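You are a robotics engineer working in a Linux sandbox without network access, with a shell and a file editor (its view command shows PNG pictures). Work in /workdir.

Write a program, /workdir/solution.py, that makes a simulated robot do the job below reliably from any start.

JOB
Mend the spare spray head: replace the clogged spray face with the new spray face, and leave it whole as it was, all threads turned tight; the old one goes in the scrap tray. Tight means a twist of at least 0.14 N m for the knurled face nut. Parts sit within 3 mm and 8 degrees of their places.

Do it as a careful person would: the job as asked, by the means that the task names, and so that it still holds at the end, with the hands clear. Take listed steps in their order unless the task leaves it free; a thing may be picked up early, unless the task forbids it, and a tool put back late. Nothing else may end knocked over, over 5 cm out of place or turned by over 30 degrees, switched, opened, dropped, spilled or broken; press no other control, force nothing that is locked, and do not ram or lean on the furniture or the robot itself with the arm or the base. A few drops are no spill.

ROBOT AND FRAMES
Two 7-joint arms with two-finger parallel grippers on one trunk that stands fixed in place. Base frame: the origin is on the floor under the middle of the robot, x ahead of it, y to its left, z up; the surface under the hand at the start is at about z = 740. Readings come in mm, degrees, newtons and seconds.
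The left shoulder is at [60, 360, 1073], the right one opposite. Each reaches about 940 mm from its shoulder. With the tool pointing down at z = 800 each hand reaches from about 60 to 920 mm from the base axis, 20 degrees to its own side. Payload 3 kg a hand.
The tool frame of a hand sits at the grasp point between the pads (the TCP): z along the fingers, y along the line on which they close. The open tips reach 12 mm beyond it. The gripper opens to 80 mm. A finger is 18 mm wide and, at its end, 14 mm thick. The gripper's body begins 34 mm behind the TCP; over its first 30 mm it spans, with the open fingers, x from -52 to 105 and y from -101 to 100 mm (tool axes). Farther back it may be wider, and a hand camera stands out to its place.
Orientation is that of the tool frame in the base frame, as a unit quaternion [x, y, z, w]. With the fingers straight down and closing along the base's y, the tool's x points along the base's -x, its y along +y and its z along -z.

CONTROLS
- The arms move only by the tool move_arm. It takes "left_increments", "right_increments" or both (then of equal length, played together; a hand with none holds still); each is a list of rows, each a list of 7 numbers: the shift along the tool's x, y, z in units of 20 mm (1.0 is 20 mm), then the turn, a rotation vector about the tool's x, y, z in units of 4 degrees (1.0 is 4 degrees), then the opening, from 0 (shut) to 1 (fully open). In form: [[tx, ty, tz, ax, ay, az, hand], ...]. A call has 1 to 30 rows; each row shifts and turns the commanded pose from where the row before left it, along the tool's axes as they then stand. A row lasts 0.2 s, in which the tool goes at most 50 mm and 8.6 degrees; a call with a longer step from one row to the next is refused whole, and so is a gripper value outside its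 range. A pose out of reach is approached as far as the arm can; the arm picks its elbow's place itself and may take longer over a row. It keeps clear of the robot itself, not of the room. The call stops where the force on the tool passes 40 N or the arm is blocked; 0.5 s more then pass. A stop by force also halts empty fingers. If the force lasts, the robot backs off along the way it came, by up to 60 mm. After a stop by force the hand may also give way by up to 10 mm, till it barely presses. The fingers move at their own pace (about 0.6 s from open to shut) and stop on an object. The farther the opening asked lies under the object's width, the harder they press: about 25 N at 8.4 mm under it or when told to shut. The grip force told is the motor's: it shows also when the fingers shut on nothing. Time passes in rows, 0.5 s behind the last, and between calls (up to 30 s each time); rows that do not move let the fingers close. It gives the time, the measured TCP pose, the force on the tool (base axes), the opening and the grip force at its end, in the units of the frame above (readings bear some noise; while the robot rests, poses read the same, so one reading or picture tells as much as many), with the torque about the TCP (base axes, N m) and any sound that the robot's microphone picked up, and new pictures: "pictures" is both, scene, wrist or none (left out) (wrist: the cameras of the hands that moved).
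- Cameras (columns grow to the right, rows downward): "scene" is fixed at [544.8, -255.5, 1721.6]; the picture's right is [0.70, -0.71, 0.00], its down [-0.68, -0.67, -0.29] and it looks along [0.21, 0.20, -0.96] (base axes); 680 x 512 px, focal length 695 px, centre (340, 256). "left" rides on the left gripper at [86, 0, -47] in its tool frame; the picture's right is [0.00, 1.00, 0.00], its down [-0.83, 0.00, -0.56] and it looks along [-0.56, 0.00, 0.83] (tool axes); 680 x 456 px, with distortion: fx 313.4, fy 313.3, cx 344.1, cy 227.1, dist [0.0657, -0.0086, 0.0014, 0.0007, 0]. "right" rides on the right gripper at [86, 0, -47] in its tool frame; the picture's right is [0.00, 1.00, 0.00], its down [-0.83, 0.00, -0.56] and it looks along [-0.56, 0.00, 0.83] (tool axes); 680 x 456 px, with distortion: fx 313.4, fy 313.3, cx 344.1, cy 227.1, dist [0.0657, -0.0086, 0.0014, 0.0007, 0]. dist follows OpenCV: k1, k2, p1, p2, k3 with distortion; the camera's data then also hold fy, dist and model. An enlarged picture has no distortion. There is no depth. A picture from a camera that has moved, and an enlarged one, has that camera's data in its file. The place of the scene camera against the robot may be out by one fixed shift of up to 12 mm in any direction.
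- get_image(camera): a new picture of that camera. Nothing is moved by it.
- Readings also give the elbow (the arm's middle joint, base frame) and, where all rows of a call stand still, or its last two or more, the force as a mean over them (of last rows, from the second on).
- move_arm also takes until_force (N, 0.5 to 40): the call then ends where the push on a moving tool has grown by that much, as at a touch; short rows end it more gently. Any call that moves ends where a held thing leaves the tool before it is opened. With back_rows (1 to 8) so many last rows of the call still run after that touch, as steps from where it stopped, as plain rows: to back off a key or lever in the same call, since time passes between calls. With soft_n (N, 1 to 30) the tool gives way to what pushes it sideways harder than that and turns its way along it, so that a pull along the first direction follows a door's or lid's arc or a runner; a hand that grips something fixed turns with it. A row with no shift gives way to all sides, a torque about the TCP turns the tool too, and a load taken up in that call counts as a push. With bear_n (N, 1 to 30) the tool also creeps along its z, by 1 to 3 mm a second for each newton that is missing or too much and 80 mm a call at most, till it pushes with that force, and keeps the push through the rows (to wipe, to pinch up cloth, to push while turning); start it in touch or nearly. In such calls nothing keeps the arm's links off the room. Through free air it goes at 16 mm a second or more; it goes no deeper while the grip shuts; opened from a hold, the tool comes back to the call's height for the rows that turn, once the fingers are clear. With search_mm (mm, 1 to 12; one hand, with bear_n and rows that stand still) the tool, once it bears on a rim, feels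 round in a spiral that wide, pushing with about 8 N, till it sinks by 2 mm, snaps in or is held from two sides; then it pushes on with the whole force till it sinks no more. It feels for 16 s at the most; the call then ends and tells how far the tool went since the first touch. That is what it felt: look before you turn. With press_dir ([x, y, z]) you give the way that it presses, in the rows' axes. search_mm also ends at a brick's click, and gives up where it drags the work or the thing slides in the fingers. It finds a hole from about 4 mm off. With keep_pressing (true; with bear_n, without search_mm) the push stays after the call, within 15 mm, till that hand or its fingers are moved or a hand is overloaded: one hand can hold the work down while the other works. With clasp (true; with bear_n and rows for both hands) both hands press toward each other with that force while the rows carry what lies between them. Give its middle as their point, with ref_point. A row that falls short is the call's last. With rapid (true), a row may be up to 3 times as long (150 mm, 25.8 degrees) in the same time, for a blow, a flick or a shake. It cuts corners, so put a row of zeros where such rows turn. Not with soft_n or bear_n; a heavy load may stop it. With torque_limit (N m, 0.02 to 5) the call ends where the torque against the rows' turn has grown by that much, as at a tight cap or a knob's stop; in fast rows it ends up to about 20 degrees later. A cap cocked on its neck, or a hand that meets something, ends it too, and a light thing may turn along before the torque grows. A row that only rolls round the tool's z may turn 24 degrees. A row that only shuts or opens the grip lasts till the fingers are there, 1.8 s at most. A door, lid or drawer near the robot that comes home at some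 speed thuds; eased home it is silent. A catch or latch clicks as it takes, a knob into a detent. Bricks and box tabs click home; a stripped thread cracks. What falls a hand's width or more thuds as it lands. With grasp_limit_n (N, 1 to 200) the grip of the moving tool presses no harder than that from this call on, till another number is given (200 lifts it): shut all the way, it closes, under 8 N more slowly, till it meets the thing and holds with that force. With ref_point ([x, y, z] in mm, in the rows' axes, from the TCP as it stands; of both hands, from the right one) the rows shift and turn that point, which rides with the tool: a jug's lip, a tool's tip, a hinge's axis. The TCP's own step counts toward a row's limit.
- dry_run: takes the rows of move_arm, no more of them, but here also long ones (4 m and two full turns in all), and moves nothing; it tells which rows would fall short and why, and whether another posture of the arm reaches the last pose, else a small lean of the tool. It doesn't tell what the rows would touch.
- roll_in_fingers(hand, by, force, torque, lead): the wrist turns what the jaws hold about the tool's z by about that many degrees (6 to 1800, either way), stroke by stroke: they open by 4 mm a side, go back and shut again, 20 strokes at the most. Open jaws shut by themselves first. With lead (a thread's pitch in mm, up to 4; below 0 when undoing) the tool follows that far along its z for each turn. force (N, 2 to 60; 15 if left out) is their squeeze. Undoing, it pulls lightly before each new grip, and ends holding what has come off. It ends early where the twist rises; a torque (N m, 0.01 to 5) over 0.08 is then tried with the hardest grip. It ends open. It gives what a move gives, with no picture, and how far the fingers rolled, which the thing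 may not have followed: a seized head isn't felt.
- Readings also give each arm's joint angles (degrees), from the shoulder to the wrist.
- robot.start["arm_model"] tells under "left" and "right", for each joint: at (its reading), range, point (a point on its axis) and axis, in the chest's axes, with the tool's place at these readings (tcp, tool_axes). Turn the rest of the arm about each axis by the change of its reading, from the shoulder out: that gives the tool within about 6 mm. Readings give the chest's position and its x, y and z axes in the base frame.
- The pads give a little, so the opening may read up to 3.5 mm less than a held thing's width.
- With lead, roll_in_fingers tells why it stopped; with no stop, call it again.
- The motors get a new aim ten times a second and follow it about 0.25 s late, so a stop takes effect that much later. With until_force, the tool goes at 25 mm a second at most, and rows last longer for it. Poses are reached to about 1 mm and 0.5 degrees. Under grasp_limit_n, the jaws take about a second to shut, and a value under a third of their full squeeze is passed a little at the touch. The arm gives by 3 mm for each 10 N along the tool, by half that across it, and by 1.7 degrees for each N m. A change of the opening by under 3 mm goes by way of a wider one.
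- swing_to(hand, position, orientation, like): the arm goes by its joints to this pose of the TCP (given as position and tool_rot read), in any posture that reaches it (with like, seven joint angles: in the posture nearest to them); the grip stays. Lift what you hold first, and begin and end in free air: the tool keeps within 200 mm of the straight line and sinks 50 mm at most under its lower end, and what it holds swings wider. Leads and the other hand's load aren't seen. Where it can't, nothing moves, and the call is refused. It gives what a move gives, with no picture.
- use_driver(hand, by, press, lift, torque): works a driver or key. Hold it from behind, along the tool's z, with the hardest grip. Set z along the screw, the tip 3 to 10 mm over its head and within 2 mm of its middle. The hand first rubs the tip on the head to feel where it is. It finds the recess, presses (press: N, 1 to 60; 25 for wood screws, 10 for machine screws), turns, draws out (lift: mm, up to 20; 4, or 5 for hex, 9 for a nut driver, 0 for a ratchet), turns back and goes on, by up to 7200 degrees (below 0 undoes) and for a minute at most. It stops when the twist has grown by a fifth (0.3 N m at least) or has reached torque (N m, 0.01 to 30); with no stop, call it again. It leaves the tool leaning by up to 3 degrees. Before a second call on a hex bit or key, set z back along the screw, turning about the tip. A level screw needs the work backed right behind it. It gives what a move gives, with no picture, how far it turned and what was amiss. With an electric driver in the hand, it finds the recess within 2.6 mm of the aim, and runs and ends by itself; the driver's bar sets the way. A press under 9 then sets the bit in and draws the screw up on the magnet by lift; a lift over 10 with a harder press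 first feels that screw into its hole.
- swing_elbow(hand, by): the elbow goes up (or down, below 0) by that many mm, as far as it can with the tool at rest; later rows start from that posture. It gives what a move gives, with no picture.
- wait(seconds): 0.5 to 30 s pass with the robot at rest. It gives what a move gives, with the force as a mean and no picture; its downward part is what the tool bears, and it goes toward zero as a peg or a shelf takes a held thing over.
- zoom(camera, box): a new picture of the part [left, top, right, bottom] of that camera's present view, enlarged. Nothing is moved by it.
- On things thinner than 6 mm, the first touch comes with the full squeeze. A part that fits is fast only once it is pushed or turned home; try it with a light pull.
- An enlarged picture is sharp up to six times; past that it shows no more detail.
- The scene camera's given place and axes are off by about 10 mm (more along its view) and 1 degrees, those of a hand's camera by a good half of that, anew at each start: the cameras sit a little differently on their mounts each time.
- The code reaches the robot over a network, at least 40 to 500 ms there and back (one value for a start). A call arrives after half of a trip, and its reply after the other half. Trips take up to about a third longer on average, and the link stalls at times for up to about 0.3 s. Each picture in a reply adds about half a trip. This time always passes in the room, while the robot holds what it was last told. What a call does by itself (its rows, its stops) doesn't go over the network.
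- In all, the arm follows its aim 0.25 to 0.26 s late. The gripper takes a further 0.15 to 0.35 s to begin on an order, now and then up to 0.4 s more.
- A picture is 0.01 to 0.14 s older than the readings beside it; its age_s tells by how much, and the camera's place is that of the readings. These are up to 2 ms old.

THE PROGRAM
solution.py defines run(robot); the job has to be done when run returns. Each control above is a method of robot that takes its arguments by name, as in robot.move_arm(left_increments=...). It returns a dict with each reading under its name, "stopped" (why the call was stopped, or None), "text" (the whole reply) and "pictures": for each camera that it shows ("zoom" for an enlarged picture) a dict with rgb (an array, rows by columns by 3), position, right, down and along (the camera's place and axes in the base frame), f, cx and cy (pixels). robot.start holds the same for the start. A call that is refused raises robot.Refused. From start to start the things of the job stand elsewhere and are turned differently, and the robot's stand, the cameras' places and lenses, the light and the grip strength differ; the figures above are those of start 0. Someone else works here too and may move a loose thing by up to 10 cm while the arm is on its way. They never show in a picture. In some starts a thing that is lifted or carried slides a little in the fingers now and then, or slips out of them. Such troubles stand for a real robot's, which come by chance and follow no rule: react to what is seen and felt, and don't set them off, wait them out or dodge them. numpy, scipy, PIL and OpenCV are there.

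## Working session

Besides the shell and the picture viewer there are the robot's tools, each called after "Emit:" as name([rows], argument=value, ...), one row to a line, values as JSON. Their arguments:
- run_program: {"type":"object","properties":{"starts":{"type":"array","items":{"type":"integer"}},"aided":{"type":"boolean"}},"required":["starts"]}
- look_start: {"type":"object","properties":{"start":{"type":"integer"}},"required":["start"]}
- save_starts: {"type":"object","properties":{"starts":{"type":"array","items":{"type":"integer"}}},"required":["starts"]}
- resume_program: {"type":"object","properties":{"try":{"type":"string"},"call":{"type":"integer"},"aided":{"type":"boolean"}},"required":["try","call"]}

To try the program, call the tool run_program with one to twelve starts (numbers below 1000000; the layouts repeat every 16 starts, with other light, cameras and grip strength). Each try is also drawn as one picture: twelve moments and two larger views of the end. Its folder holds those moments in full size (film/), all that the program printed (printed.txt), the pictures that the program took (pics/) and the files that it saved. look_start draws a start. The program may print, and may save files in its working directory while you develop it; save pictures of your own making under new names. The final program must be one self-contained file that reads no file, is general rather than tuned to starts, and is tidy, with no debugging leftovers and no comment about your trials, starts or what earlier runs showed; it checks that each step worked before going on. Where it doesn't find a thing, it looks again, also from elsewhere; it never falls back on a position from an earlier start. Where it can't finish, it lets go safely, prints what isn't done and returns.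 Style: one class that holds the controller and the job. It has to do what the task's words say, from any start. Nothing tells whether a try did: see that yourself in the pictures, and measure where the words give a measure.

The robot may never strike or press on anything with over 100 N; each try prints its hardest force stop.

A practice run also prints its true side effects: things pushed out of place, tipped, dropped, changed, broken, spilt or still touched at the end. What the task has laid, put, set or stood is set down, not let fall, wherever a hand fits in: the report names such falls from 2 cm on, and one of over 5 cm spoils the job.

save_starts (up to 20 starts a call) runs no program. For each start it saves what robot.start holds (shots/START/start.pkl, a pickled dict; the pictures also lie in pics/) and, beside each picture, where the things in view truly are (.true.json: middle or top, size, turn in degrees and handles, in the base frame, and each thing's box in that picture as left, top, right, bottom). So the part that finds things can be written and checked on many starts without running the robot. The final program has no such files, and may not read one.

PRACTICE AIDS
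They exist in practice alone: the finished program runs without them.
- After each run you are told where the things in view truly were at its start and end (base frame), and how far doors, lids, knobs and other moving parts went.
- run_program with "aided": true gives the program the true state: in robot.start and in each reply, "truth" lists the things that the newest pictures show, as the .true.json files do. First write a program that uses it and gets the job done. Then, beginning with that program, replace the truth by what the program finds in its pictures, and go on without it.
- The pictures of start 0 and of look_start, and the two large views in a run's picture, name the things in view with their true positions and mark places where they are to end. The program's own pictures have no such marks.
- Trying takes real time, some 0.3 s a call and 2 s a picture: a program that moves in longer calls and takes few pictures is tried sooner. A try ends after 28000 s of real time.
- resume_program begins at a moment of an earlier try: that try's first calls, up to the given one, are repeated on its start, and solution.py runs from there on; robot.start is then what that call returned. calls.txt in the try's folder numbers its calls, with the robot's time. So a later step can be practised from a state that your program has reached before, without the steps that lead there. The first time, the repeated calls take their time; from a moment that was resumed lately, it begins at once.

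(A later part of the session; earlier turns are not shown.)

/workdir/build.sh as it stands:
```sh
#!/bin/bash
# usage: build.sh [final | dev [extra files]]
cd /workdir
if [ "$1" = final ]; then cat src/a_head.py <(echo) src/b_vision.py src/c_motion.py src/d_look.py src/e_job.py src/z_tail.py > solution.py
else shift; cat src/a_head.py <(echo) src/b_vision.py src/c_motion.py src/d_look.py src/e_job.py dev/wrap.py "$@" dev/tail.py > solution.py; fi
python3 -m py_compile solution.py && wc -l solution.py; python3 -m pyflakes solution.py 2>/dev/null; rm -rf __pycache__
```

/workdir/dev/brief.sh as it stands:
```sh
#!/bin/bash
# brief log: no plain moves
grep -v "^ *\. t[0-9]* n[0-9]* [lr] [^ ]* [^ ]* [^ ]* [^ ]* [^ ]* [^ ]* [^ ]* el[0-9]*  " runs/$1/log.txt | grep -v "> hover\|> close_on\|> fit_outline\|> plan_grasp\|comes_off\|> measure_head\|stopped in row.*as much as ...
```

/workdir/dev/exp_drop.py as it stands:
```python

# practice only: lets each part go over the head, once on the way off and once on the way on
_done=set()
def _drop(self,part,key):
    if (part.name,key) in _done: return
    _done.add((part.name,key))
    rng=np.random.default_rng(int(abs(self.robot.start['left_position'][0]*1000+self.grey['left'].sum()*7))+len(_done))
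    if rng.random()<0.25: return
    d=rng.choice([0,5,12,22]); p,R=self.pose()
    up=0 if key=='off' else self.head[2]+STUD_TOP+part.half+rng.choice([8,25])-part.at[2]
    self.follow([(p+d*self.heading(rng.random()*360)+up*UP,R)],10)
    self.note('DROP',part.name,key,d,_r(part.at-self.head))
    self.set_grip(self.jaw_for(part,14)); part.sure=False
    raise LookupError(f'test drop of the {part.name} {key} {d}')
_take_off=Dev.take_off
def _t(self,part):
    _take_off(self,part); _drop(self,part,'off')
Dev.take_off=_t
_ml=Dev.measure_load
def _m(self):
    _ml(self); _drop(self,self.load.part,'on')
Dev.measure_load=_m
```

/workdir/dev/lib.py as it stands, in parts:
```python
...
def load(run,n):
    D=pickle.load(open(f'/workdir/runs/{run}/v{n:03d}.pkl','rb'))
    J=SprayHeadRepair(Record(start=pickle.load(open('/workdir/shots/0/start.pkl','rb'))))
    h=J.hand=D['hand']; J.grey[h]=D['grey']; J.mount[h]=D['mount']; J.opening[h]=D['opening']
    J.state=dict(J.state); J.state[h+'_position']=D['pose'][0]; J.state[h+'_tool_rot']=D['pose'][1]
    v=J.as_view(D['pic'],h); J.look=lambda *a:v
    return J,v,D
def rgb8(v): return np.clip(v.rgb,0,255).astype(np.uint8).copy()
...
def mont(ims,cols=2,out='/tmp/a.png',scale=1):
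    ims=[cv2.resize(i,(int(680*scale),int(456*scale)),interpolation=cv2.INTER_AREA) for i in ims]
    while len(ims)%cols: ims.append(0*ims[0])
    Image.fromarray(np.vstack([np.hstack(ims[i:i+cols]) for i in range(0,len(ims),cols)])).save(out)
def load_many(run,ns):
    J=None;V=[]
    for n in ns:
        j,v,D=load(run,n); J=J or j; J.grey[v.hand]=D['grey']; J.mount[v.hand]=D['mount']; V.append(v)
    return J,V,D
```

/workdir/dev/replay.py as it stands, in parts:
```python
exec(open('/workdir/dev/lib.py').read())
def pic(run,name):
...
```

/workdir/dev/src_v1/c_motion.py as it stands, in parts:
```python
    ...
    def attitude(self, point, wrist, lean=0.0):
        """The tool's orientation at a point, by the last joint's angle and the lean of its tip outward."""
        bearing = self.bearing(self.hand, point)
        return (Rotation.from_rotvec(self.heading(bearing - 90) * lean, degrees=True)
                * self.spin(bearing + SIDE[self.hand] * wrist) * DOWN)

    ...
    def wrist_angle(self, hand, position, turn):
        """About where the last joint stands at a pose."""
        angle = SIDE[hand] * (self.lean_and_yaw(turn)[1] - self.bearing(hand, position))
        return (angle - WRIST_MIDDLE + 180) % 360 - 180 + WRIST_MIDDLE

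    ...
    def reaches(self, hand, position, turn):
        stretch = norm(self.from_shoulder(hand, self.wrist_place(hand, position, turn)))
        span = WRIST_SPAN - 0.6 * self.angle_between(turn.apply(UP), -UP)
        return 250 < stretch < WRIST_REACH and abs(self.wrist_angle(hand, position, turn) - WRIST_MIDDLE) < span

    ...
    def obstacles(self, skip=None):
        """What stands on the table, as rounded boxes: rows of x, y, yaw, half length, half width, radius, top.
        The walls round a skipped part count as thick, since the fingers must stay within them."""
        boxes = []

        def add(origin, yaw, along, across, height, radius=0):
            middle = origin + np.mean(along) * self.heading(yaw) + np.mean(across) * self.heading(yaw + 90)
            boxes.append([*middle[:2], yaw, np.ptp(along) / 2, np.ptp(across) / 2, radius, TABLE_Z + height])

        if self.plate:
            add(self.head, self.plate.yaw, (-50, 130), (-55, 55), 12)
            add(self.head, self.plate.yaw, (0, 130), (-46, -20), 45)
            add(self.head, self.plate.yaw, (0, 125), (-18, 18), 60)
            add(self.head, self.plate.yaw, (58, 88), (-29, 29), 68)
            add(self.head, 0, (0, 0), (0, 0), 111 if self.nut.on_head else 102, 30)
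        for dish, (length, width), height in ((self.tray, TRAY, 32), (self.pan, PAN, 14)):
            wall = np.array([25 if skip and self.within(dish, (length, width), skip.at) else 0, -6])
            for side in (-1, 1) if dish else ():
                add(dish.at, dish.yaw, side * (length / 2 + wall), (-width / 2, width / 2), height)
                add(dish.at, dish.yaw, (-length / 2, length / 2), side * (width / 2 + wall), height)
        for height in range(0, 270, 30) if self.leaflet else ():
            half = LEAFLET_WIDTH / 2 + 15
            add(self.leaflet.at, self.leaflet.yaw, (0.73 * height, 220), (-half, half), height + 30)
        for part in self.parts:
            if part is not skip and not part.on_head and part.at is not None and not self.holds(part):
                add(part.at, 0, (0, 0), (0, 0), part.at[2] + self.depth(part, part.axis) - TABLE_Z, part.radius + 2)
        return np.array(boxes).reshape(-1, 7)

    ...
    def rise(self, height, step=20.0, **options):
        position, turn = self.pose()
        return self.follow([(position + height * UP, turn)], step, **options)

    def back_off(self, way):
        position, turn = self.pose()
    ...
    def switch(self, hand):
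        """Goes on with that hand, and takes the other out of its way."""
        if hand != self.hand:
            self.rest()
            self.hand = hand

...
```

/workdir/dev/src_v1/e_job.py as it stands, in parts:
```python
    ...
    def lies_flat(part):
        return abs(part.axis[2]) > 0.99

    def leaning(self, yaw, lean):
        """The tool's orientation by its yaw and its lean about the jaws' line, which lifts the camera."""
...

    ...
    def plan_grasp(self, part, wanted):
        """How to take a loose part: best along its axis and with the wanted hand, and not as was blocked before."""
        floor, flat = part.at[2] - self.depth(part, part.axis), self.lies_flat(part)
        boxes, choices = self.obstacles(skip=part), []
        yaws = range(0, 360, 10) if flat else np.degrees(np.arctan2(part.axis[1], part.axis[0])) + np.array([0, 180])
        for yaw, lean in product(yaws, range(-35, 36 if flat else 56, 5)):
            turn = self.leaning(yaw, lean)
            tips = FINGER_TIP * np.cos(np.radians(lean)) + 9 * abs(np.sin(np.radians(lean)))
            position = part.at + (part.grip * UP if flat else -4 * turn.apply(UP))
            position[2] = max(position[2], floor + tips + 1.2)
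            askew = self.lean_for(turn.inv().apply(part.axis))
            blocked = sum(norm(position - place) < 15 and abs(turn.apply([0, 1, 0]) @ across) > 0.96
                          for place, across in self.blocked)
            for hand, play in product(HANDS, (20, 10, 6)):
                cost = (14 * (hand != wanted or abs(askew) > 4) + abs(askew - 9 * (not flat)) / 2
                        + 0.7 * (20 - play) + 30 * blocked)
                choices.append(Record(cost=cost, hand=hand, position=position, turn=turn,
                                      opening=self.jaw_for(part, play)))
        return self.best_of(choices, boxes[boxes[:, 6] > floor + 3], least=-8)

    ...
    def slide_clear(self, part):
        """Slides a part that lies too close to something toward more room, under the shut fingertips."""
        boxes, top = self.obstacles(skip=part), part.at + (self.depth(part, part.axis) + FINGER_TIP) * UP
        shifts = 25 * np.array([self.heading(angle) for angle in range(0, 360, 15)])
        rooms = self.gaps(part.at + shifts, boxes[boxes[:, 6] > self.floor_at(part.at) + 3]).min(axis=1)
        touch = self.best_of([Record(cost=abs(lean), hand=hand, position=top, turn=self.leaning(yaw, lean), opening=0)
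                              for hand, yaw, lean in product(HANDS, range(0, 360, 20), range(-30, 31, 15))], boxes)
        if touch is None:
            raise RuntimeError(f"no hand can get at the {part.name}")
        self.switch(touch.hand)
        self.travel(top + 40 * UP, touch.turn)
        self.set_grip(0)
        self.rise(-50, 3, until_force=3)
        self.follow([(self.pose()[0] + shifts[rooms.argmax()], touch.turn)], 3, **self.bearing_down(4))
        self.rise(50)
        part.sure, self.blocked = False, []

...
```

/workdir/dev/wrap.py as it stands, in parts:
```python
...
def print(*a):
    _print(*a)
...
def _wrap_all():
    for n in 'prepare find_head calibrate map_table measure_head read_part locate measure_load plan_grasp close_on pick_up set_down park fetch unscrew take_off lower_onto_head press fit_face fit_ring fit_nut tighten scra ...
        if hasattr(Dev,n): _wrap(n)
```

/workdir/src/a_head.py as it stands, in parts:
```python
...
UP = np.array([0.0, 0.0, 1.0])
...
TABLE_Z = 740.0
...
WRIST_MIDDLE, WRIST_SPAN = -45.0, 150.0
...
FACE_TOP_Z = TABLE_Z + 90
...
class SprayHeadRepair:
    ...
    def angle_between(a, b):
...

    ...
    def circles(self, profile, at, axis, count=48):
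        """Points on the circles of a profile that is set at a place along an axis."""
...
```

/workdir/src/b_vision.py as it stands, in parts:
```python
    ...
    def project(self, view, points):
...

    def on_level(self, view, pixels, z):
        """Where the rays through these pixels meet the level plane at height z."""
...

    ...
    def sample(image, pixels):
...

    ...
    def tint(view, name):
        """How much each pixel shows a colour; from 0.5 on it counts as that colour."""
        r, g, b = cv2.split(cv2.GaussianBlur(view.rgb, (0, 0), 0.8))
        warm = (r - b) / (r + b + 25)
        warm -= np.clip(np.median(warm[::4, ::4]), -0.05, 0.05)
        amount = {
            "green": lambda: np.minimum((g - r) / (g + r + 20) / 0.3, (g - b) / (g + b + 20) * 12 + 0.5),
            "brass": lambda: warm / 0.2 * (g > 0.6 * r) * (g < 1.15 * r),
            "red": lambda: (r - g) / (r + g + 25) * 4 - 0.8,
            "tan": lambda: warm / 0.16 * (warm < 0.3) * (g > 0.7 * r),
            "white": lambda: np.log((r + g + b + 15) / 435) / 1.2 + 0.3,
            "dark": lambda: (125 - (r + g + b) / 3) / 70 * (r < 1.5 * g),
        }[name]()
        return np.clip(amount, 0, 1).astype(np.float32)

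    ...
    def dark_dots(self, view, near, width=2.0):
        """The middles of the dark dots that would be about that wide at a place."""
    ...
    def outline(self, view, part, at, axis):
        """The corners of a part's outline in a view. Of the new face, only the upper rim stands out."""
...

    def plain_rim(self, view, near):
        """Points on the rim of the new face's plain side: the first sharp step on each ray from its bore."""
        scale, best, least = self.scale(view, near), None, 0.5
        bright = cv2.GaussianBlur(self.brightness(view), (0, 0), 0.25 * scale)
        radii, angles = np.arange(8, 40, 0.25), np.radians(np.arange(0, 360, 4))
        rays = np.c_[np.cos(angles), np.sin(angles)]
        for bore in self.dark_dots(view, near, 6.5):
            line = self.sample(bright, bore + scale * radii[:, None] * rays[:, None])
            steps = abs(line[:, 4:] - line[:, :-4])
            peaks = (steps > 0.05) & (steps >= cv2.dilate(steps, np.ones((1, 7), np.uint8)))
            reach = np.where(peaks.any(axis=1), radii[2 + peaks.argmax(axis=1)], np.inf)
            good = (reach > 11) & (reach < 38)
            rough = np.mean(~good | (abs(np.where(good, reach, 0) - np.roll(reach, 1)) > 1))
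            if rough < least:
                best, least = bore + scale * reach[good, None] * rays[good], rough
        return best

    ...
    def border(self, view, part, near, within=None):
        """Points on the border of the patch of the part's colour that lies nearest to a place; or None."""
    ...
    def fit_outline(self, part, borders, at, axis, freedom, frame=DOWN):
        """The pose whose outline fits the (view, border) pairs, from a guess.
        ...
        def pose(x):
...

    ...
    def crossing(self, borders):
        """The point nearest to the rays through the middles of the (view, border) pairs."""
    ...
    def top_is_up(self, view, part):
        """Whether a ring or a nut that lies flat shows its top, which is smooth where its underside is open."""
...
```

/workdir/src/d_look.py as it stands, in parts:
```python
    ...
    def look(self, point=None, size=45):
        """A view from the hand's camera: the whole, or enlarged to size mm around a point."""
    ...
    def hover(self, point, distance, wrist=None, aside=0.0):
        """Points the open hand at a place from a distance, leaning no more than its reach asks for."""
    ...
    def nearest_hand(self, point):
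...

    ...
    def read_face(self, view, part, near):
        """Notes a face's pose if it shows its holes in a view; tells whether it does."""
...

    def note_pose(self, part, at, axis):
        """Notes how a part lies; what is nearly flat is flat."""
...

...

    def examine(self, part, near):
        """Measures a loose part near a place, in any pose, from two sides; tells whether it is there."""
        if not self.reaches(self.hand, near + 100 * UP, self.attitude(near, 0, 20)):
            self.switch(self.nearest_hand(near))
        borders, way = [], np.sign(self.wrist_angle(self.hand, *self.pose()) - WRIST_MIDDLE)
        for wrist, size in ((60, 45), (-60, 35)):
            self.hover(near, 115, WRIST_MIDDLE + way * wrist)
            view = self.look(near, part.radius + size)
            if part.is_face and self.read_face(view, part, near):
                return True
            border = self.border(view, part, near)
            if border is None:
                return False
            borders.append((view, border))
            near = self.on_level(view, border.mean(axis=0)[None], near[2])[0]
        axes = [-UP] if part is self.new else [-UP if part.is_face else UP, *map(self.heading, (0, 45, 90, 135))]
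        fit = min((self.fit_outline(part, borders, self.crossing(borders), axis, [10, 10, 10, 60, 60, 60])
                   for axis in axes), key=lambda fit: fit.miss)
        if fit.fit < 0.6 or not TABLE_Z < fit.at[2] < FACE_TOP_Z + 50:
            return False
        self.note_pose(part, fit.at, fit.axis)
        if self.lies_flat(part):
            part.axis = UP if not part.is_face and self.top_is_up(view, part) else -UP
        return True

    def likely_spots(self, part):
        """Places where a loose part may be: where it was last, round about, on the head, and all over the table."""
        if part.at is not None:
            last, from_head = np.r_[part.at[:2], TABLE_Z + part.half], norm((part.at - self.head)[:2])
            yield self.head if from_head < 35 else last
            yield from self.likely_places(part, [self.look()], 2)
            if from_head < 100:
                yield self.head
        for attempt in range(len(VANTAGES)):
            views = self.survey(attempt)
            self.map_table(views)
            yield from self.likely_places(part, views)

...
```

```bash
cd /workdir; F='< fit_outline\|map_table\|find_tray\|survey\|SWING\|> examine\|> read_part\|> locate\|> measure_load\|> set_down\|> fetch\|> pick_up\|> fit_\|> recover\|MOVED\|likely'
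dev/brief.sh 037_start101 150 | sed -n '/DROP bumper/,$p' | grep -v "$F\|view" | head -22; echo; dev/brief.sh 037_start98 150 | sed -n '/DROP bumper/,$p' | grep -v 'map_table\|find_tray\|survey\|SWING\|> \|likely' | awk '/fit_outline/{l=$0;next}{if(l&&/read_part/)print l; l="";print}' | head -22; echo; dev/brief.sh 037_start97 150 | sed -n '/DROP bumper/,$p' | grep  'DROP\|Trying\|examine T\|read_part [TF]\|plan_grasp\|slide' | head -24
```

```text
   DROP bumper ring on 12 [6.4, 10.8, 33.7]
Trying again: test drop of the bumper ring on 12.
  < examine True [687.0, 75.4, 829.0][0.42, 0.69, 0.59] true bumper ri[687, 75, 830]y-41t53 
   < plan_grasp {hand=left position=[688.2, 77.4, 832.3] room=11.29}  
   < read_part True [685.8, 74.2, 829.0][0.47, 0.65, 0.59] true bumper ri[687, 75, 830]y-41t53 
   < close_on None offset [-0.5, -0.0, 3.9][0.32, 0.06, -0.95] at [685.8, 74.2, 829.0] true bumper ri[687, 75, 830]y-41t53 
  > park [left]
   < set_down True  
   < examine True [501.3, 58.3, 760.8][0.03, 0.24, 0.97] true bumper ri[501, 58, 761]y-46t14 
   < plan_grasp {hand=left position=[501.4, 59.0, 764.8] room=17.11}  
   < read_part True [501.2, 58.5, 760.8][0.02, 0.24, 0.97] true bumper ri[501, 58, 761]y-46t14 
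   < close_on None offset [-0.1, 0.0, 4.0][0.07, -0.01, -1.0] at [501.2, 58.5, 760.8] true bumper ri[501, 58, 761]y-46t14 
  > park [left]
   < set_down True  
   < examine True [502.7, 58.9, 760.6][0.02, 0.23, 0.97] true bumper ri[502, 59, 761]y-26t14 
   < plan_grasp {hand=left position=[502.7, 59.6, 764.5] room=15.75}  
   < read_part True [502.5, 58.9, 760.6][0.02, 0.23, 0.97] true bumper ri[502, 59, 761]y-26t14 
   < close_on None offset [0.2, 0.0, 4.2][0.06, -0.01, -1.0] at [502.5, 58.9, 760.6] true bumper ri[502, 59, 761]y-26t14 
  > park [left]
   < set_down True  
   < examine True [499.2, 60.6, 760.5][0.01, 0.23, 0.97] true bumper ri[499, 61, 761]y-6t14 
   < plan_grasp {hand=left position=[499.2, 61.3, 764.5] room=20}  

   DROP bumper ring on 5 [3.5, -5.1, 33.9]
Trying again: test drop of the bumper ring on 5.
 MOVED bumper ring [771.0, 7.0, 774.0] [775.0, 6.0, 765.0] 2.0 tilt 155
   view 29
   view 30
  < examine True [775.7, 4.5, 762.5][0.35, -0.21, 0.91] true bumper ri[775, 6, 765]y168t155 
    MOVED bumper ring [775.0, 6.0, 765.0] [781.0, 3.0, 769.0] 2.0 tilt 141
    MOVED bumper ring [781.0, 3.0, 769.0] [776.0, 6.0, 765.0] -4.0 tilt 155
     view 31
     view 32
    < examine True [776.4, 5.4, 765.8][0.35, -0.27, 0.9] true bumper ri[776, 6, 765]y166t155 
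     view 33
     view 34
    < examine True [776.9, 5.3, 765.6][0.36, -0.24, 0.9] true bumper ri[776, 6, 765]y166t155 
     view 35
     view 36
    < examine True [776.5, 5.1, 765.7][0.35, -0.25, 0.9] true bumper ri[776, 6, 765]y166t155 
Trying again: the bumper ring does not stay in its place.
   view 37
   view 38
  < examine True [776.4, 5.1, 765.7][0.35, -0.26, 0.9] true bumper ri[776, 6, 765]y166t155 
     view 39

 DROP bumper ring off 12 [9.8, 9.1, 35.9]
Trying again: test drop of the bumper ring off 12.
  < examine True [679.0, -11.1, 763.9][0.45, 0.09, 0.89] true bumper ri[677, -11, 764]y-37t156 
 < read_part True [760.0, -335.3, 750.0][0.0, 0.0, 1.0] true clogged s[759, -335, 750]y-107t0 
   < plan_grasp {hand=right position=[730.0, -88.0, 755.0] room=4.45}  
   < read_part True [731.8, -86.6, 746.0][0.0, 0.0, 1.0] true new spray[731, -86, 746]y-29t0 
   < plan_grasp {hand=right position=[579.5, -280.3, 753.6] room=19.79}  
   < read_part True [580.7, -280.6, 746.0][0.0, 0.0, 1.0] true new spray[580, -280, 746]y-128t0 
   DROP new spray face on 0 [2.7, -0.9, 43.7]
Trying again: test drop of the new spray face on 0.
  < examine True [760.2, -335.6, 750.0][-0.0, -0.0, -1.0] true new spray[617, -52, 841]y-139t60 
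   < plan_grasp {hand=right position=[760.2, -335.6, 757.6] room=7.69}  
   < read_part True [759.5, -335.4, 750.0][-0.0, -0.0, -1.0] true new spray[617, -52, 841]y-139t60 
   < plan_grasp {hand=right position=[501.3, 80.1, 753.6] room=20}  
   < read_part False [501.3, 80.1, 746.0][0.0, 0.0, 1.0] true  
    < examine True [679.6, -72.5, 756.6][-0.47, -0.04, -0.88] true  
   > slide_clear new spray face
    < examine True [694.6, -71.9, 746.0][-0.0, -0.0, -1.0] true  
   < plan_grasp {hand=right position=[694.6, -71.9, 755.9] room=-4.64}  
   < read_part True [695.2, -72.0, 746.0][-0.0, -0.0, -1.0] true  
Trying again: the fingers met something at the new spray face.
  < examine True [694.6, -71.9, 746.0][-0.0, -0.0, -1.0] true  
   < plan_grasp {hand=right position=[694.6, -71.9, 755.9] room=-4.64}  
   < read_part True [694.8, -72.0, 746.0][-0.0, -0.0, -1.0] true  
```

```bash
cd /workdir; grep -n -A14 "> slide_clear" runs/037_start98/log.txt | head -34 | cut -c1-150; grep -A3 "> examine bumper" runs/037_start97/log.txt | grep view | head -4; grep -A8 "DROP knurled" runs/037_start{96,99,104}/log.txt | grep view
cat > /tmp/t3.py <<'EOF'
exec(open('/workdir/dev/lib.py').read())
import re
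ims=[]
for run,key in (('037_start98','DROP bumper'),('037_start97','DROP bumper'),('037_start96','DROP knurled'),('037_start99','DROP knurled'),('037_start104','DROP knurled'),('037_start101','DROP clogged')):
    t=open(f'/workdir/runs/{run}/log.txt').read(); t=t[t.index(key):]
    if 'bumper' in key:
        t=t[:t.index('< examine True')]; ns=re.findall(r'view (\d+)',t)[-2:]
    else: ns=re.findall(r'view (\d+)',t)[:2]
    for n in ns:
        J,v,D=load(run,int(n)); im=rgb8(v); cv2.putText(im,f'{run} {n}',(5,30),0,1,(255,255,0),2); ims.append(im)
mont(ims,4,scale=.55)
EOF
python3 /tmp/t3.py
```

```text
372:   > slide_clear bumper ring
373-    . t372 n21 l 467.0,519.4,1000.3 e-0.5,-0.0,0 F0.1,-0.1,0.2 Tz0.0 o79.9 g0.0 j-13,145,-4,49,-18 el1401  
374-    . t377 n22 r 774.6,7.1,842.8 e14.9,-3.0,80 F0.5,0.8,1.4 Tz-0.01 o79.7 g0.1 j18,62,-4,50,-56 el1160  
375-    . t380 n1 r 773.9,5.8,841.0 e14.7,-3.1,80 F-0.0,-0.3,0.1 Tz0.0 o0.0 g31.7 j18,63,-4,49,-56 el1160  
376-    . t384 n17 r 774.4,4.5,792.4 e14.8,-3.0,80 F0.7,0.0,0.0 Tz0.0 o0.0 g32.2 j18,60,-5,46,-57 el1130  
377-    MOVED bumper ring [775.0, 6.0, 765.0] [781.0, 3.0, 769.0] 2.0 tilt 141
378-    . t386 n9 r 796.2,-7.7,777.2 e14.7,-2.5,80 F0.0,-1.2,-0.1 Tz0.02 o0.0 g31.4 j17,47,-5,52,-58 el1084  
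379-    MOVED bumper ring [781.0, 3.0, 769.0] [776.0, 6.0, 765.0] -4.0 tilt 155
380-    . t388 n3 r 796.6,-7.5,827.9 e14.7,-2.5,80 F-0.5,-0.5,-1.0 Tz0.02 o0.0 g31.4 j18,52,-4,54,-58 el1119  
381-   > locate bumper ring
382-    > examine bumper ring [775.7, 4.5, 754.0]
383-     > hover [775.7, 4.5, 754.0] 115 -105.00
384-      . t391 n11 r 757.7,-4.6,866.9 e4.5,-8.9,132 F0.8,0.3,-0.4 Tz0.01 o79.8 g0.1 j20,73,-21,47,-95 el1201  
385-     view 31
386-     > hover [775.5, 12.2, 754.0] 115 15.00
--
401:   > slide_clear bumper ring
402-    . t405 n15 r 776.9,4.2,844.9 e14.8,2.7,100 F0.0,-0.2,0.9 Tz-0.03 o79.8 g0.0 j22,51,-6,61,-76 el1130  
403-    . t408 n1 r 776.7,4.4,844.5 e14.7,2.8,100 F0.2,0.0,0.1 Tz0.01 o0.0 g0.1 j22,51,-6,61,-76 el1130  
404-    . t412 n17 r 776.8,4.4,795.5 e14.8,2.7,100 F-0.3,-0.7,0.4 Tz0.0 o0.0 g0.1 j21,47,-6,59,-76 el1095  
405-    . t415 n9 r 793.7,-7.4,781.9 e15.0,2.6,100 F-0.6,0.1,-0.5 Tz0.02 o0.0 g0.1 j20,27,-6,67,-79 el1031  
406-    . t416 n3 r 794.6,-6.7,831.5 e14.8,2.7,100 F0.3,0.0,0.1 Tz0.0 o0.0 g0.1 j20,37,-5,67,-78 el1083  
407-   > locate bumper ring
408-    > examine bumper ring [776.4, 5.4, 754.0]
409-     > hover [776.4, 5.4, 754.0] 115 -105.00
410-      . t419 n9 r 758.6,-3.7,867.4 e4.6,-9.1,132 F0.2,-0.3,0.6 Tz-0.01 o80.2 g0.1 j19,73,-20,47,-95 el1202  
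411-     view 33
412-     > hover [775.9, 11.8, 754.0] 115 15.00
413-      . t424 n18 r 751.2,-0.7,907.2 e4.7,-9.0,12 F-0.5,0.2,-0.1 Tz-0.01 o80.2 g0.1 j-1,75,1,48,14 el1229  
414-     view 34
415-     > fit_outline bumper ring [[{hand=right},arr],[{hand=right},arr]] [776.9, 6.7, 761.2] [0.0, 0.0, 1.0] [10,10,10,60]
--
427:   > slide_clear bumper ring
428-    . t433 n15 r 777.0,5.7,843.7 e14.9,2.5,100 F-0.2,-0.6,0.3 Tz-0.01 o80.2 g0.1 j21,51,-5,61,-76 el1128  
   view 26
     view 85
     view 88
     view 91
```

View /tmp/a.png

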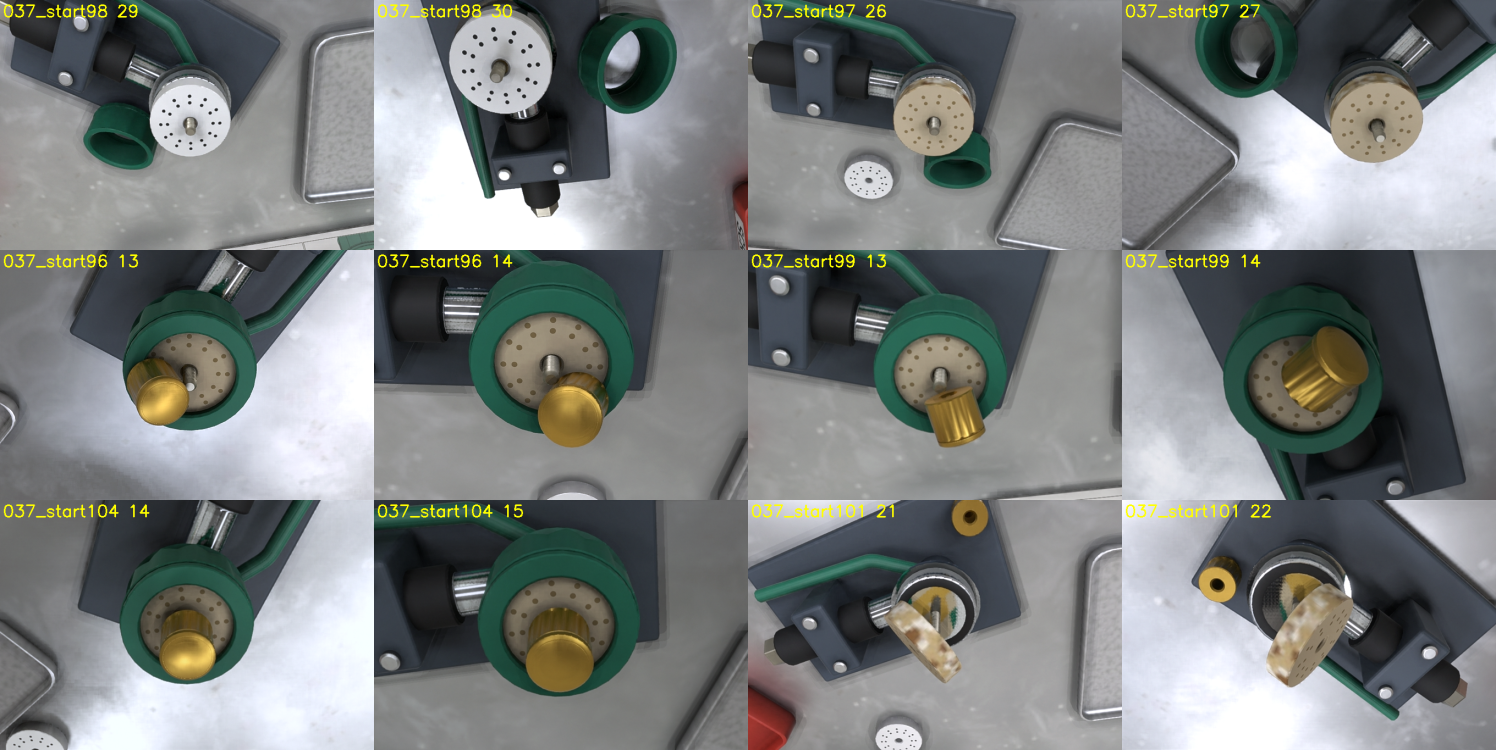

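```bash
cd /workdir; cat > /tmp/t4.py <<'EOF'
exec(open('/workdir/dev/lib.py').read())
import re,os
res={'old':[],'new':[],'nut':[]}
for lg in sorted(glob.glob('/workdir/runs/*/log.txt')):
    run=lg.split('/')[-2]
    if int(run[:3])<15: continue
    t=open(lg).read()
    for name,key in (('old','clogged spray face'),('new','new spray face'),('nut','knurled face nut')):
        for m in re.finditer(r'> read_part '+key+r'\n\s*view (\d+)\n(?:.*\n){0,3}?\s*< read_part True (\[.*?\])(\[.*?\])(.*)',t):
            n=int(m.group(1))
            if not os.path.exists(f'/workdir/runs/{run}/v{n:03d}.pkl'): continue
            J,v,D=load(run,n); at=np.array(eval(m.group(2))); ax=np.array(eval(m.group(3))); ax=ax/norm(ax)
            r,g,b=cv2.split(cv2.GaussianBlur(v.rgb,(0,0),.8)); warm=(r-b)/(r+b+25); warm-=np.clip(np.median(warm[::4,::4]),-.05,.05)
            part=getattr(J,name)
            if name=='nut':
                k=np.zeros(warm.shape,np.uint8); cv2.fillConvexPoly(k,np.round(J.outline(v,part,at,ax)).astype(np.int32),1); k=cv2.erode(k,np.ones((5,5),np.uint8))
                w=warm[k>0]
            else:
                w=J.sample(warm,J.project(v,J.circles([(6*np.sign(ax[2]),9),(6*np.sign(ax[2]),21)],at,ax))[None])[0]
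            res[name].append((*np.percentile(w,[5,25,50,95]),ax[2],run,n))
for k,R in res.items():
    A=np.array([r[:5] for r in R]); print(k,len(R))
    for lab,S in (('up',A[A[:,4]>.5]),('other',A[A[:,4]<=.5])):
        if len(S): print(' ',lab,len(S)); print(np.percentile(S[:,:4],[0,5,50,95,100],axis=0).T)
print(sorted([(round(float(r[2]),2),r[5],r[6]) for r in res['new']])[-6:])
print(sorted([(round(float(r[2]),2),r[5],r[6]) for r in res['old']])[:4])
EOF
python3 /tmp/t4.py
```

```text
old 87
  up 85
[[0.05 0.05 0.06 0.12 0.12]
 [0.05 0.05 0.07 0.12 0.13]
 [0.05 0.06 0.07 0.12 0.13]
 [0.06 0.06 0.07 0.12 0.14]]
  other 2
[[0.11 0.11 0.12 0.13 0.13]
 [0.11 0.11 0.12 0.13 0.13]
 [0.11 0.11 0.12 0.13 0.13]
 [0.12 0.12 0.13 0.14 0.14]]
new 102
  up 93
[[-0.03 -0.01 -0.    0.02  0.02]
 [-0.02 -0.01 -0.    0.02  0.02]
 [-0.02 -0.01  0.    0.02  0.03]
 [-0.01 -0.01  0.    0.03  0.04]]
  other 9
[[-0.01 -0.01  0.02  0.06  0.06]
 [-0.01 -0.01  0.02  0.06  0.07]
 [-0.01 -0.    0.02  0.06  0.07]
 [-0.   -0.    0.02  0.08  0.08]]
nut 59
  up 53
[[0.21 0.22 0.24 0.26 0.27]
 [0.34 0.35 0.38 0.4  0.4 ]
 [0.39 0.39 0.42 0.43 0.45]
 [0.42 0.42 0.45 0.46 0.47]]
  other 6
[[-0.21 -0.12  0.2   0.27  0.29]
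 [ 0.34  0.35  0.39  0.41  0.42]
 [ 0.41  0.41  0.43  0.45  0.46]
 [ 0.43  0.43  0.46  0.49  0.49]]
[(0.02, '037_start97', 71), (0.02, '037_start97', 74), (0.02, '037_start97', 79), (0.03, '024_start75', 18), (0.06, '037_start97', 46), (0.07, '037_start101', 65)]
[(0.05, '016_start22', 41), (0.05, '024_start28', 18), (0.05, '028_start80', 22), (0.05, '028_start95', 16)]
```

```bash
cd /workdir; python3 - <<'EOF'
p='/workdir/src/b_vision.py'; s=open(p).read()
old="        warm -= np.clip(np.median(warm[::4, ::4]), -0.05, 0.05)\n"
new="        warm -= np.median((warm * (abs(warm) < 0.08))[::4, ::4])\n"
assert old in s; s=s.replace(old,new)
s=s.replace('"brass": lambda: warm / 0.2 *','"brass": lambda: warm / BR *')
open(p,'w').write(s)
EOF
sed -i 's/warm-=np.clip(np.median(warm\[::4,::4\]),-.05,.05)/warm-=np.median((warm*(abs(warm)<.08))[::4,::4])/; s/^import re,os/import re,os; BR=.2/' /tmp/t4.py; python3 /tmp/t4.py | grep -v "^ \["
cat > /tmp/t5.py <<'EOF'
exec(open('/workdir/dev/lib.py').read())
import re,os
cases=[]
for lg in sorted(glob.glob('/workdir/runs/*/log.txt')):
    run=lg.split('/')[-2]
    if int(run[:3])<15: continue
    t=open(lg).read()
    for m in re.finditer(r'> read_part knurled face nut\n\s*view (\d+)\n(?:.*\n){0,3}?\s*< read_part True (\[.*?\])(\[.*?\])(.*)',t):
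        cases.append(('read',load(run,int(m.group(1))),np.array(eval(m.group(2))),np.array(eval(m.group(3)))))
    for m in re.finditer(r'> measure_load\n\s*view (\d+)\n\s*> fit_outline knurled face nut \[\[.*?\]\] (\[.*?\]) (\[.*?\])',t):
        cases.append(('load',load(run,int(m.group(1))),np.array(eval(m.group(2))),np.array(eval(m.group(3)))))
base={}
for BR in (.2,.3,.36,.42):
    out={'read':[],'load':[]}
    for i,(k,(J,v,D),at,ax) in enumerate(cases):
        ax=ax/norm(ax); J.nut.axis=ax
        if k=='read': b=J.border(v,J.nut,at); f=J.fit_outline(J.nut,[(v,b)],at,ax,[10,10,.05,.2,.2,10])
        else: b=J.border(v,J.nut,at,10); f=J.fit_outline(J.nut,[(v,b)],at,ax,[3,.3,3,.5,8,.5],J.pose()[1])
        base.setdefault(i,f.at); out[k].append((f.fit,norm(f.at-base[i]),norm(f.at-at)))
    print(BR,*[f'{k} {len(o)} fit {np.percentile(np.array(o)[:,0],[0,5,50])} shift {np.percentile(np.array(o)[:,1],[50,100])} off {np.percentile(np.array(o)[:,2],[50,95,100])}' for k,o in out.items()],sep='\n   ')
    for run,ns,true in (('037_start96',(13,14),[696,-63,846]),('037_start99',(13,14),[735,61,843]),('037_start104',(14,15),[620,-3,846])):
        J,V,D=load_many(run,ns); B=[(v,J.border(v,J.nut,np.array(true,float))) for v in V]
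        f=min([J.fit_outline(J.nut,B,J.crossing(B),a,[10,10,10,60,60,60]) for a in [UP,*map(J.heading,(0,45,90,135))]],key=lambda f:f.miss)
        print('  ',run,f.at-true,f.axis,round(f.fit,2))
EOF
python3 /tmp/t5.py
```

```text
old 87
  up 85
[[0.1  0.1  0.11 0.12 0.12]
  other 2
[[0.11 0.11 0.12 0.12 0.13]
new 102
  up 93
[[-0.03 -0.01 -0.    0.02  0.02]
  other 9
[[-0.01 -0.01  0.01  0.11  0.11]
nut 59
  up 53
[[0.22 0.22 0.24 0.27 0.27]
  other 6
[[-0.22 -0.13  0.2   0.27  0.29]
[(0.02, '037_start97', 71), (0.02, '037_start97', 74), (0.02, '037_start97', 79), (0.03, '024_start75', 18), (0.11, '037_start97', 46), (0.12, '037_start101', 65)]
[(0.1, '015_start30', 16), (0.1, '016_start22', 41), (0.1, '024_start28', 18), (0.1, '024_start75', 15)]
0.2
   read 59 fit [0.68 0.71 1.  ] shift [0. 0.] off [0.04 0.07 0.1 ]
   load 50 fit [0.69 0.79 0.88] shift [0. 0.] off [0.91 2.9  4.56]
   037_start96 [-2.82  6.94 -0.55] [-0.79 -0.06  0.61] 0.38
   037_start99 [-9.18  4.57  8.97] [ 0.23 -0.47  0.86] 0.21
   037_start104 [0.26 0.95 0.35] [ 0.99 -0.11 -0.  ] 0.25
0.3
   read 59 fit [0.67 0.89 1.  ] shift [0.04 0.19] off [0.06 0.12 0.2 ]
   load 50 fit [0.75 0.82 0.98] shift [0.44 2.56] off [0.88 2.44 3.57]
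   037_start96 [-2.12  6.99 -2.55] [-0.22 -0.14  0.96] 0.73
   037_start99 [-1.3  -0.72  0.04] [-0.96 -0.14 -0.25] 0.82
   037_start104 [-0.28 -1.01 -0.08] [-0.    0.01  1.  ] 0.82
0.36
   read 59 fit [0.66 0.89 1.  ] shift [0.04 0.24] off [0.06 0.13 0.24]
   load 50 fit [0.72 0.82 0.99] shift [0.72 3.01] off [0.9  2.35 3.67]
   037_start96 [-1.94  7.45 -2.66] [-0.25 -0.19  0.95] 0.9
   037_start99 [-0.58 -0.61  0.05] [0.95 0.14 0.29] 0.95
   037_start104 [-0.19 -0.94 -0.24] [-0.01 -0.    1.  ] 1.0
0.42
   read 59 fit [0.66 0.82 1.  ] shift [0.06 0.25] off [0.08 0.15 0.28]
   load 50 fit [0.71 0.84 1.  ] shift [0.98 4.2 ] off [0.96 2.43 3.74]
   037_start96 [-1.92  7.53 -2.73] [-0.24 -0.2   0.95] 0.91
   037_start99 [-0.55 -0.58  0.12] [0.94 0.15 0.29] 0.99
   037_start104 [-0.18 -0.94 -0.26] [-0.02 -0.    1.  ] 1.0
```

```bash
cd /workdir; python3 - <<'EOF'
def sub(p,old,new):
    s=open(p).read(); assert s.count(old)==1,(p,old,s.count(old)); open(p,'w').write(s.replace(old,new))
import glob
def anyf(old,new):
    fs=[p for p in glob.glob('/workdir/src/*.py') if old in open(p).read()]; assert len(fs)==1,(old,fs); sub(fs[0],old,new)
anyf('warm / BR *','warm / 0.36 *')
anyf('''        rays = np.c_[np.cos(angles), np.sin(angles)]
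        for bore in self.dark_dots(view, near, 6.5):
''','''        rays, tan = np.c_[np.cos(angles), np.sin(angles)], self.tint(view, "tan")
        for bore in self.dark_dots(view, near, 6.5):
            if np.median(self.sample(tan, bore + 9 * scale * rays[None])) > 0.4:
                continue
''')
s=open('/workdir/src/d_look.py').read()
anyf(s[s.index('    def examine'):s.index('    def likely_spots')],'''    def read_outline(self, part, borders):
        """Notes a part's pose if its outline fits the (view, border) pairs; tells whether it does."""
        axes = [-UP] if part is self.new else [-UP if part.is_face else UP, *map(self.heading, (0, 45, 90, 135))]
        fit = min((self.fit_outline(part, borders, self.crossing(borders), axis, [10, 10, 10, 60, 60, 60])
                   for axis in axes), key=lambda fit: fit.miss)
        if fit.fit < 0.6 or not TABLE_Z < fit.at[2] < FACE_TOP_Z + 50:
            return False
        self.note_pose(part, fit.at, fit.axis)
        if self.lies_flat(part):
            part.axis = UP if not part.is_face and self.top_is_up(borders[-1][0], part) else -UP
        return True

    def examine(self, part, near):
        """Measures a loose part near a place, in any pose, from up to three sides; tells whether it is there."""
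        if not self.reaches(self.hand, near + 100 * UP, self.attitude(near, 0, 20)):
            self.switch(self.nearest_hand(near))
        borders, way = [], np.copysign(1, self.wrist_angle(self.hand, *self.pose()) - WRIST_MIDDLE)
        for wrist in (115, 0, -115):
            self.hover(near, 115, WRIST_MIDDLE + way * wrist)
            view = self.look(near, part.radius + (35 if borders else 45))
            if part.is_face and self.read_face(view, part, near):
                return True
            if (border := self.border(view, part, near)) is not None:
                if any(self.read_outline(part, [earlier, (view, border)]) for earlier in borders):
                    return True
                borders.append((view, border))
                near = self.on_level(view, border.mean(axis=0)[None], near[2])[0]
        return False

''')
anyf('''            add(self.head, 0, (0, 0), (0, 0), 111 if self.nut.on_head else 102, 30)
''','''            add(self.head, 0, (0, 0), (0, 0), 111 if self.nut.on_head else 94, 30)
            add(self.head, 0, (0, 0), (0, 0), 102, 4)
''')
anyf('''        boxes, choices = self.obstacles(skip=part), []
        yaws = range(0, 360, 10) if flat else np.degrees(np.arctan2(part.axis[1], part.axis[0])) + np.array([0, 180])
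        for yaw, lean in product(yaws, range(-35, 36 if flat else 56, 5)):
            turn = self.leaning(yaw, lean)
''','''        if part is self.nut and floor > FACE_TOP_Z - 8:
            floor = max(floor, self.head[2] + self.ring.seat + self.ring.half)
        boxes, choices = self.obstacles(skip=part), []
        yaws = np.degrees(np.arctan2(part.axis[1], part.axis[0])) + np.arange(0, 360, 10)
        for yaw, lean in product(yaws, range(-35, 36 if flat else 56, 5)):
            turn = self.leaning(yaw, lean)
            crooked = abs(self.angle_between(turn.apply([0, 1, 0]), part.axis) - 90)
            if crooked > 16:
                continue
''')
anyf('''                        + 0.7 * (20 - play) + 30 * blocked)
''','''                        + 0.7 * (20 - play) + 30 * blocked + crooked)
''')
anyf('''        position, turn = self.pose()
        self.loads[self.hand] = Record(part=part, offset=turn.inv().apply(part.at - position) * [1, 0, 1],
                                       axis=turn.inv().apply(part.axis))
''','''        position, turn = self.pose()
        offset, axis = turn.inv().apply([part.at - position, part.axis]) * [1, 0, 1]
        self.loads[self.hand] = Record(part=part, offset=offset, axis=axis / norm(axis))
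''')
anyf('''        """Slides a part that lies too close to something toward more room, under the shut fingertips."""
''','''        """Slides a part that lies too close to something toward more room, with the shut fingertips on it,
        or in it if it is the ring."""
''')
anyf('''        shifts = 25 * np.array(''','''        shifts = (45 if part is self.ring else 25) * np.array(''')
anyf('''        self.rise(-50, 3, until_force=3)
''','''        self.rise(-80 if part is self.ring else -50, 3, until_force=3)
''')
EOF
./build.sh dev dev/exp_drop.py; awk 'length>120' src/*.py; sed -i 's/examine find_tray/examine read_outline find_tray/' dev/wrap.py; ./build.sh dev dev/exp_drop.py
```

```text
1523 solution.py
1523 solution.py
```

Emit:
run_program(starts=[96,97,98,99,101,104], aided=true)

```text
start 96: the program ran to its end; ended at 616 s after 317 calls; force stops 0; side effects: none; picture: runs/038_start96/film.png
truly, at the start (base frame, mm): spare spray valve middle [690.0, -105.0, 791.0], turned -81.0 degrees; new spray face middle [833.0, -25.0, 746.0], turned 1.0 degrees; bumper ring middle [683.0, -65.0, 820.0], turned -81.0 degrees; knurled face nut middle [683.0, -65.0, 840.0], turned -81.0 degrees; clogged spray face middle [683.0, -65.0, 824.0], turned -81.0 degrees; scrap top [819.0, -314.0, 744.0], turned -118.0 degrees; scrap tray middle [819.0, -314.0, 756.0], turned -118.0 degrees; spare parts pan middle [805.0, 150.0, 747.0], turned -90.0 degrees
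truly, at the end (base frame, mm): spare spray valve middle [690.0, -104.0, 791.0], turned -81.0 degrees; new spray face middle [683.0, -64.0, 824.0], turned -13.0 degrees; bumper ring middle [683.0, -65.0, 820.0], turned -135.0 degrees; knurled face nut middle [683.0, -65.0, 840.0], turned 59.0 degrees; clogged spray face middle [829.0, -319.0, 750.0], turned -100.0 degrees; scrap top [819.0, -314.0, 744.0], turned -118.0 degrees; blue tape gun middle [763.0, 645.0, 769.0], turned 5.0 degrees
Trying again: test drop of the knurled face nut off 12.
Trying again: test drop of the bumper ring off 0.
Trying again: the bumper ring has left the fingers.
Trying again: test drop of the knurled face nut on 22.

start 97: the program ran to its end; ended at 432 s after 202 calls; force stops 0; side effects: none; picture: runs/038_start97/film.png
truly, at the start (base frame, mm): spare spray valve middle [613.0, -89.0, 791.0], turned -86.0 degrees; new spray face middle [731.0, -86.0, 746.0], turned -29.0 degrees; bumper ring middle [610.0, -49.0, 820.0], turned -86.0 degrees; knurled face nut middle [610.0, -49.0, 840.0], turned -86.0 degrees; clogged spray face middle [610.0, -49.0, 824.0], turned -86.0 degrees; scrap top [752.0, -329.0, 744.0], turned -106.0 degrees; spare parts pan middle [705.0, 150.0, 747.0], turned -90.0 degrees; scrap tray middle [752.0, -329.0, 756.0], turned -106.0 degrees
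truly, at the end (base frame, mm): spare spray valve middle [613.0, -89.0, 791.0], turned -86.0 degrees; new spray face middle [731.0, -86.0, 746.0], turned -29.0 degrees; bumper ring middle [610.0, -49.0, 820.0], turned -86.0 degrees; clogged spray face middle [610.0, -49.0, 824.0], turned -86.0 degrees; scrap top [752.0, -329.0, 744.0], turned -106.0 degrees; blue tape gun middle [664.0, 645.0, 769.0], turned 5.0 degrees; scrap tray middle [752.0, -329.0, 756.0], turned -106.0 degrees
truly, parts that move: brown carton right bottom flap turns from 90 (shut) to 0 (open) degrees: -0 at the start, -0 to -0 on the way, -0 at the end; brown carton right wall turns from 90 (shut) to 0 (open) degrees: 2 at the start, 2 to 2 on the way, 2 at the end; brown carton back bottom flap turns from 90 (shut) to 0 (open) degrees: 0 at the start, 0 to 0 on the way, 0 at the end; brown carton back top flap turns from 90 (shut) to 0 (open) degrees: 0 at the start, 0 to 0 on the way, 0 at the end; brown carton back wall turns from 90 (shut) to 0 (open) degrees: 178 at the start, 178 to 178 on the way, 178 at the end
Trying again: test drop of the knurled face nut off 12.
Stopped: the knurled face nut is not found. Not done: take the nut off; take the bumper ring off; put the clogged face in the scrap tray; fit the new face; fit the bumper ring; turn the nut tight.

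start 98: the program ran to its end; ended at 628 s after 290 calls; force stops 0; side effects: none; picture: runs/038_start98/film.png
truly, at the start (base frame, mm): spare spray valve middle [712.0, 36.0, 791.0], turned -125.0 degrees; new spray face middle [695.0, 229.0, 746.0], turned -14.0 degrees; bumper ring middle [735.0, 69.0, 820.0], turned -125.0 degrees; knurled face nut middle [735.0, 69.0, 840.0], turned -125.0 degrees; clogged spray face middle [735.0, 69.0, 824.0], turned -125.0 degrees; scrap top [800.0, -240.0, 744.0], turned -112.0 degrees; scrap tray middle [800.0, -240.0, 756.0], turned -112.0 degrees; spare parts pan middle [805.0, 250.0, 747.0], turned -90.0 degrees
truly, at the end (base frame, mm): spare spray valve middle [712.0, 36.0, 791.0], turned -125.0 degrees; new spray face middle [735.0, 69.0, 824.0], turned -38.0 degrees; bumper ring middle [735.0, 69.0, 820.0], turned 110.0 degrees; knurled face nut middle [906.0, 0.0, 751.0], turned 141.0 degrees; clogged spray face middle [810.0, -243.0, 750.0], turned 159.0 degrees; scrap top [800.0, -240.0, 744.0], turned -112.0 degrees
Trying again: test drop of the clogged spray face off 5.
Trying again: the clogged spray face has left the fingers.
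Trying again: test drop of the bumper ring on 5.
Trying again: the bumper ring has left the fingers.
Trying again: test drop of the knurled face nut on 12.
Stopped: no hand can get at the knurled face nut. Not done: turn the nut tight.

start 99: the program ran to its end; ended at 629 s after 304 calls; force stops 0; side effects: sh face on the floor; picture: runs/038_start99/film.png
truly, at the start (base frame, mm): spare spray valve middle [706.0, 19.0, 791.0], turned -112.0 degrees; new spray face middle [793.0, 285.0, 750.0], turned 162.0 degrees; bumper ring middle [720.0, 56.0, 820.0], turned -112.0 degrees; knurled face nut middle [720.0, 56.0, 840.0], turned -112.0 degrees; clogged spray face middle [720.0, 56.0, 824.0], turned -112.0 degrees; scrap top [779.0, -204.0, 744.0], turned -76.0 degrees; scrap tray middle [779.0, -204.0, 756.0], turned -76.0 degrees; spare parts pan middle [755.0, 250.0, 747.0], turned -90.0 degrees
truly, at the end (base frame, mm): spare spray valve middle [705.0, 19.0, 791.0], turned -111.0 degrees; bumper ring middle [500.0, 21.0, 754.0], turned -113.0 degrees; knurled face nut middle [520.0, 111.0, 750.0], turned -44.0 degrees; clogged spray face middle [783.0, -208.0, 750.0], turned -132.0 degrees; scrap top [779.0, -204.0, 744.0], turned -76.0 degrees
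Trying again: test drop of the knurled face nut off 5.
Trying again: test drop of the bumper ring off 0.
Trying again: test drop of the new spray face on 12.
Stopped: the new spray face is not found. Not done: fit the new face; fit the bumper ring; turn the nut tight.

start 101: the program ran to its end; ended at 637 s after 322 calls; force stops 0; side effects: sh face on the floor; picture: runs/038_start101/film.png
truly, at the start (base frame, mm): spare spray valve middle [682.0, 17.0, 791.0], turned -80.0 degrees; new spray face middle [840.0, -19.0, 746.0], turned -99.0 degrees; bumper ring middle [675.0, 56.0, 820.0], turned -80.0 degrees; knurled face nut middle [675.0, 56.0, 840.0], turned -80.0 degrees; clogged spray face middle [675.0, 56.0, 824.0], turned -80.0 degrees; scrap top [787.0, -198.0, 744.0], turned -59.0 degrees; scrap tray middle [787.0, -198.0, 756.0], turned -59.0 degrees; spare parts pan middle [766.0, 250.0, 747.0], turned -91.0 degrees
truly, at the end (base frame, mm): spare spray valve middle [682.0, 17.0, 791.0], turned -80.0 degrees; bumper ring middle [559.0, 179.0, 754.0], turned -80.0 degrees; knurled face nut middle [474.0, 359.0, 751.0], turned -63.0 degrees; clogged spray face middle [791.0, -196.0, 750.0], turned 66.0 degrees; scrap top [787.0, -198.0, 744.0], turned -59.0 degrees; blue tape gun middle [713.0, 745.0, 769.0], turned 5.0 degrees
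Trying again: test drop of the knurled face nut off 12.
Trying again: test drop of the clogged spray face off 5.
Trying again: test drop of the new spray face on 22.
Stopped: the new spray face is not found. Not done: fit the new face; fit the bumper ring; turn the nut tight.

start 104: the program ran to its end; ended at 707 s after 370 calls; force stops 0; side effects: none; picture: runs/038_start104/film.png
truly, at the start (base frame, mm): spare spray valve middle [639.0, -39.0, 791.0], turned -65.0 degrees; new spray face middle [589.0, 192.0, 746.0], turned 18.0 degrees; bumper ring middle [622.0, -3.0, 820.0], turned -65.0 degrees; knurled face nut middle [622.0, -3.0, 840.0], turned -65.0 degrees; clogged spray face middle [622.0, -3.0, 824.0], turned -65.0 degrees; scrap top [733.0, -261.0, 744.0], turned -94.0 degrees; spare parts pan middle [705.0, 200.0, 747.0], turned -90.0 degrees; scrap tray middle [733.0, -261.0, 756.0], turned -94.0 degrees; spray head leaflet middle [931.0, 22.0, 873.0], turned -86.0 degrees
truly, at the end (base frame, mm): spare spray valve middle [635.0, -40.0, 791.0], turned -62.0 degrees; new spray face middle [616.0, -5.0, 824.0], turned 41.0 degrees; bumper ring middle [616.0, -4.0, 820.0], turned 26.0 degrees; knurled face nut middle [616.0, -4.0, 840.0], turned -32.0 degrees; clogged spray face middle [738.0, -264.0, 750.0], turned -43.0 degrees; scrap top [733.0, -261.0, 744.0], turned -94.0 degrees; blue tape gun middle [663.0, 695.0, 769.0], turned 5.0 degrees; scrap tray middle [733.0, -261.0, 756.0], turned -94.0 degrees
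Trying again: test drop of the knurled face nut off 0.
Trying again: test drop of the bumper ring off 12.
Trying again: test drop of the clogged spray face off 0.
Trying again: the fingers met something at the new spray face.
Trying again: the knurled face nut has left the fingers.
Trying again: test drop of the knurled face nut on 5.
```

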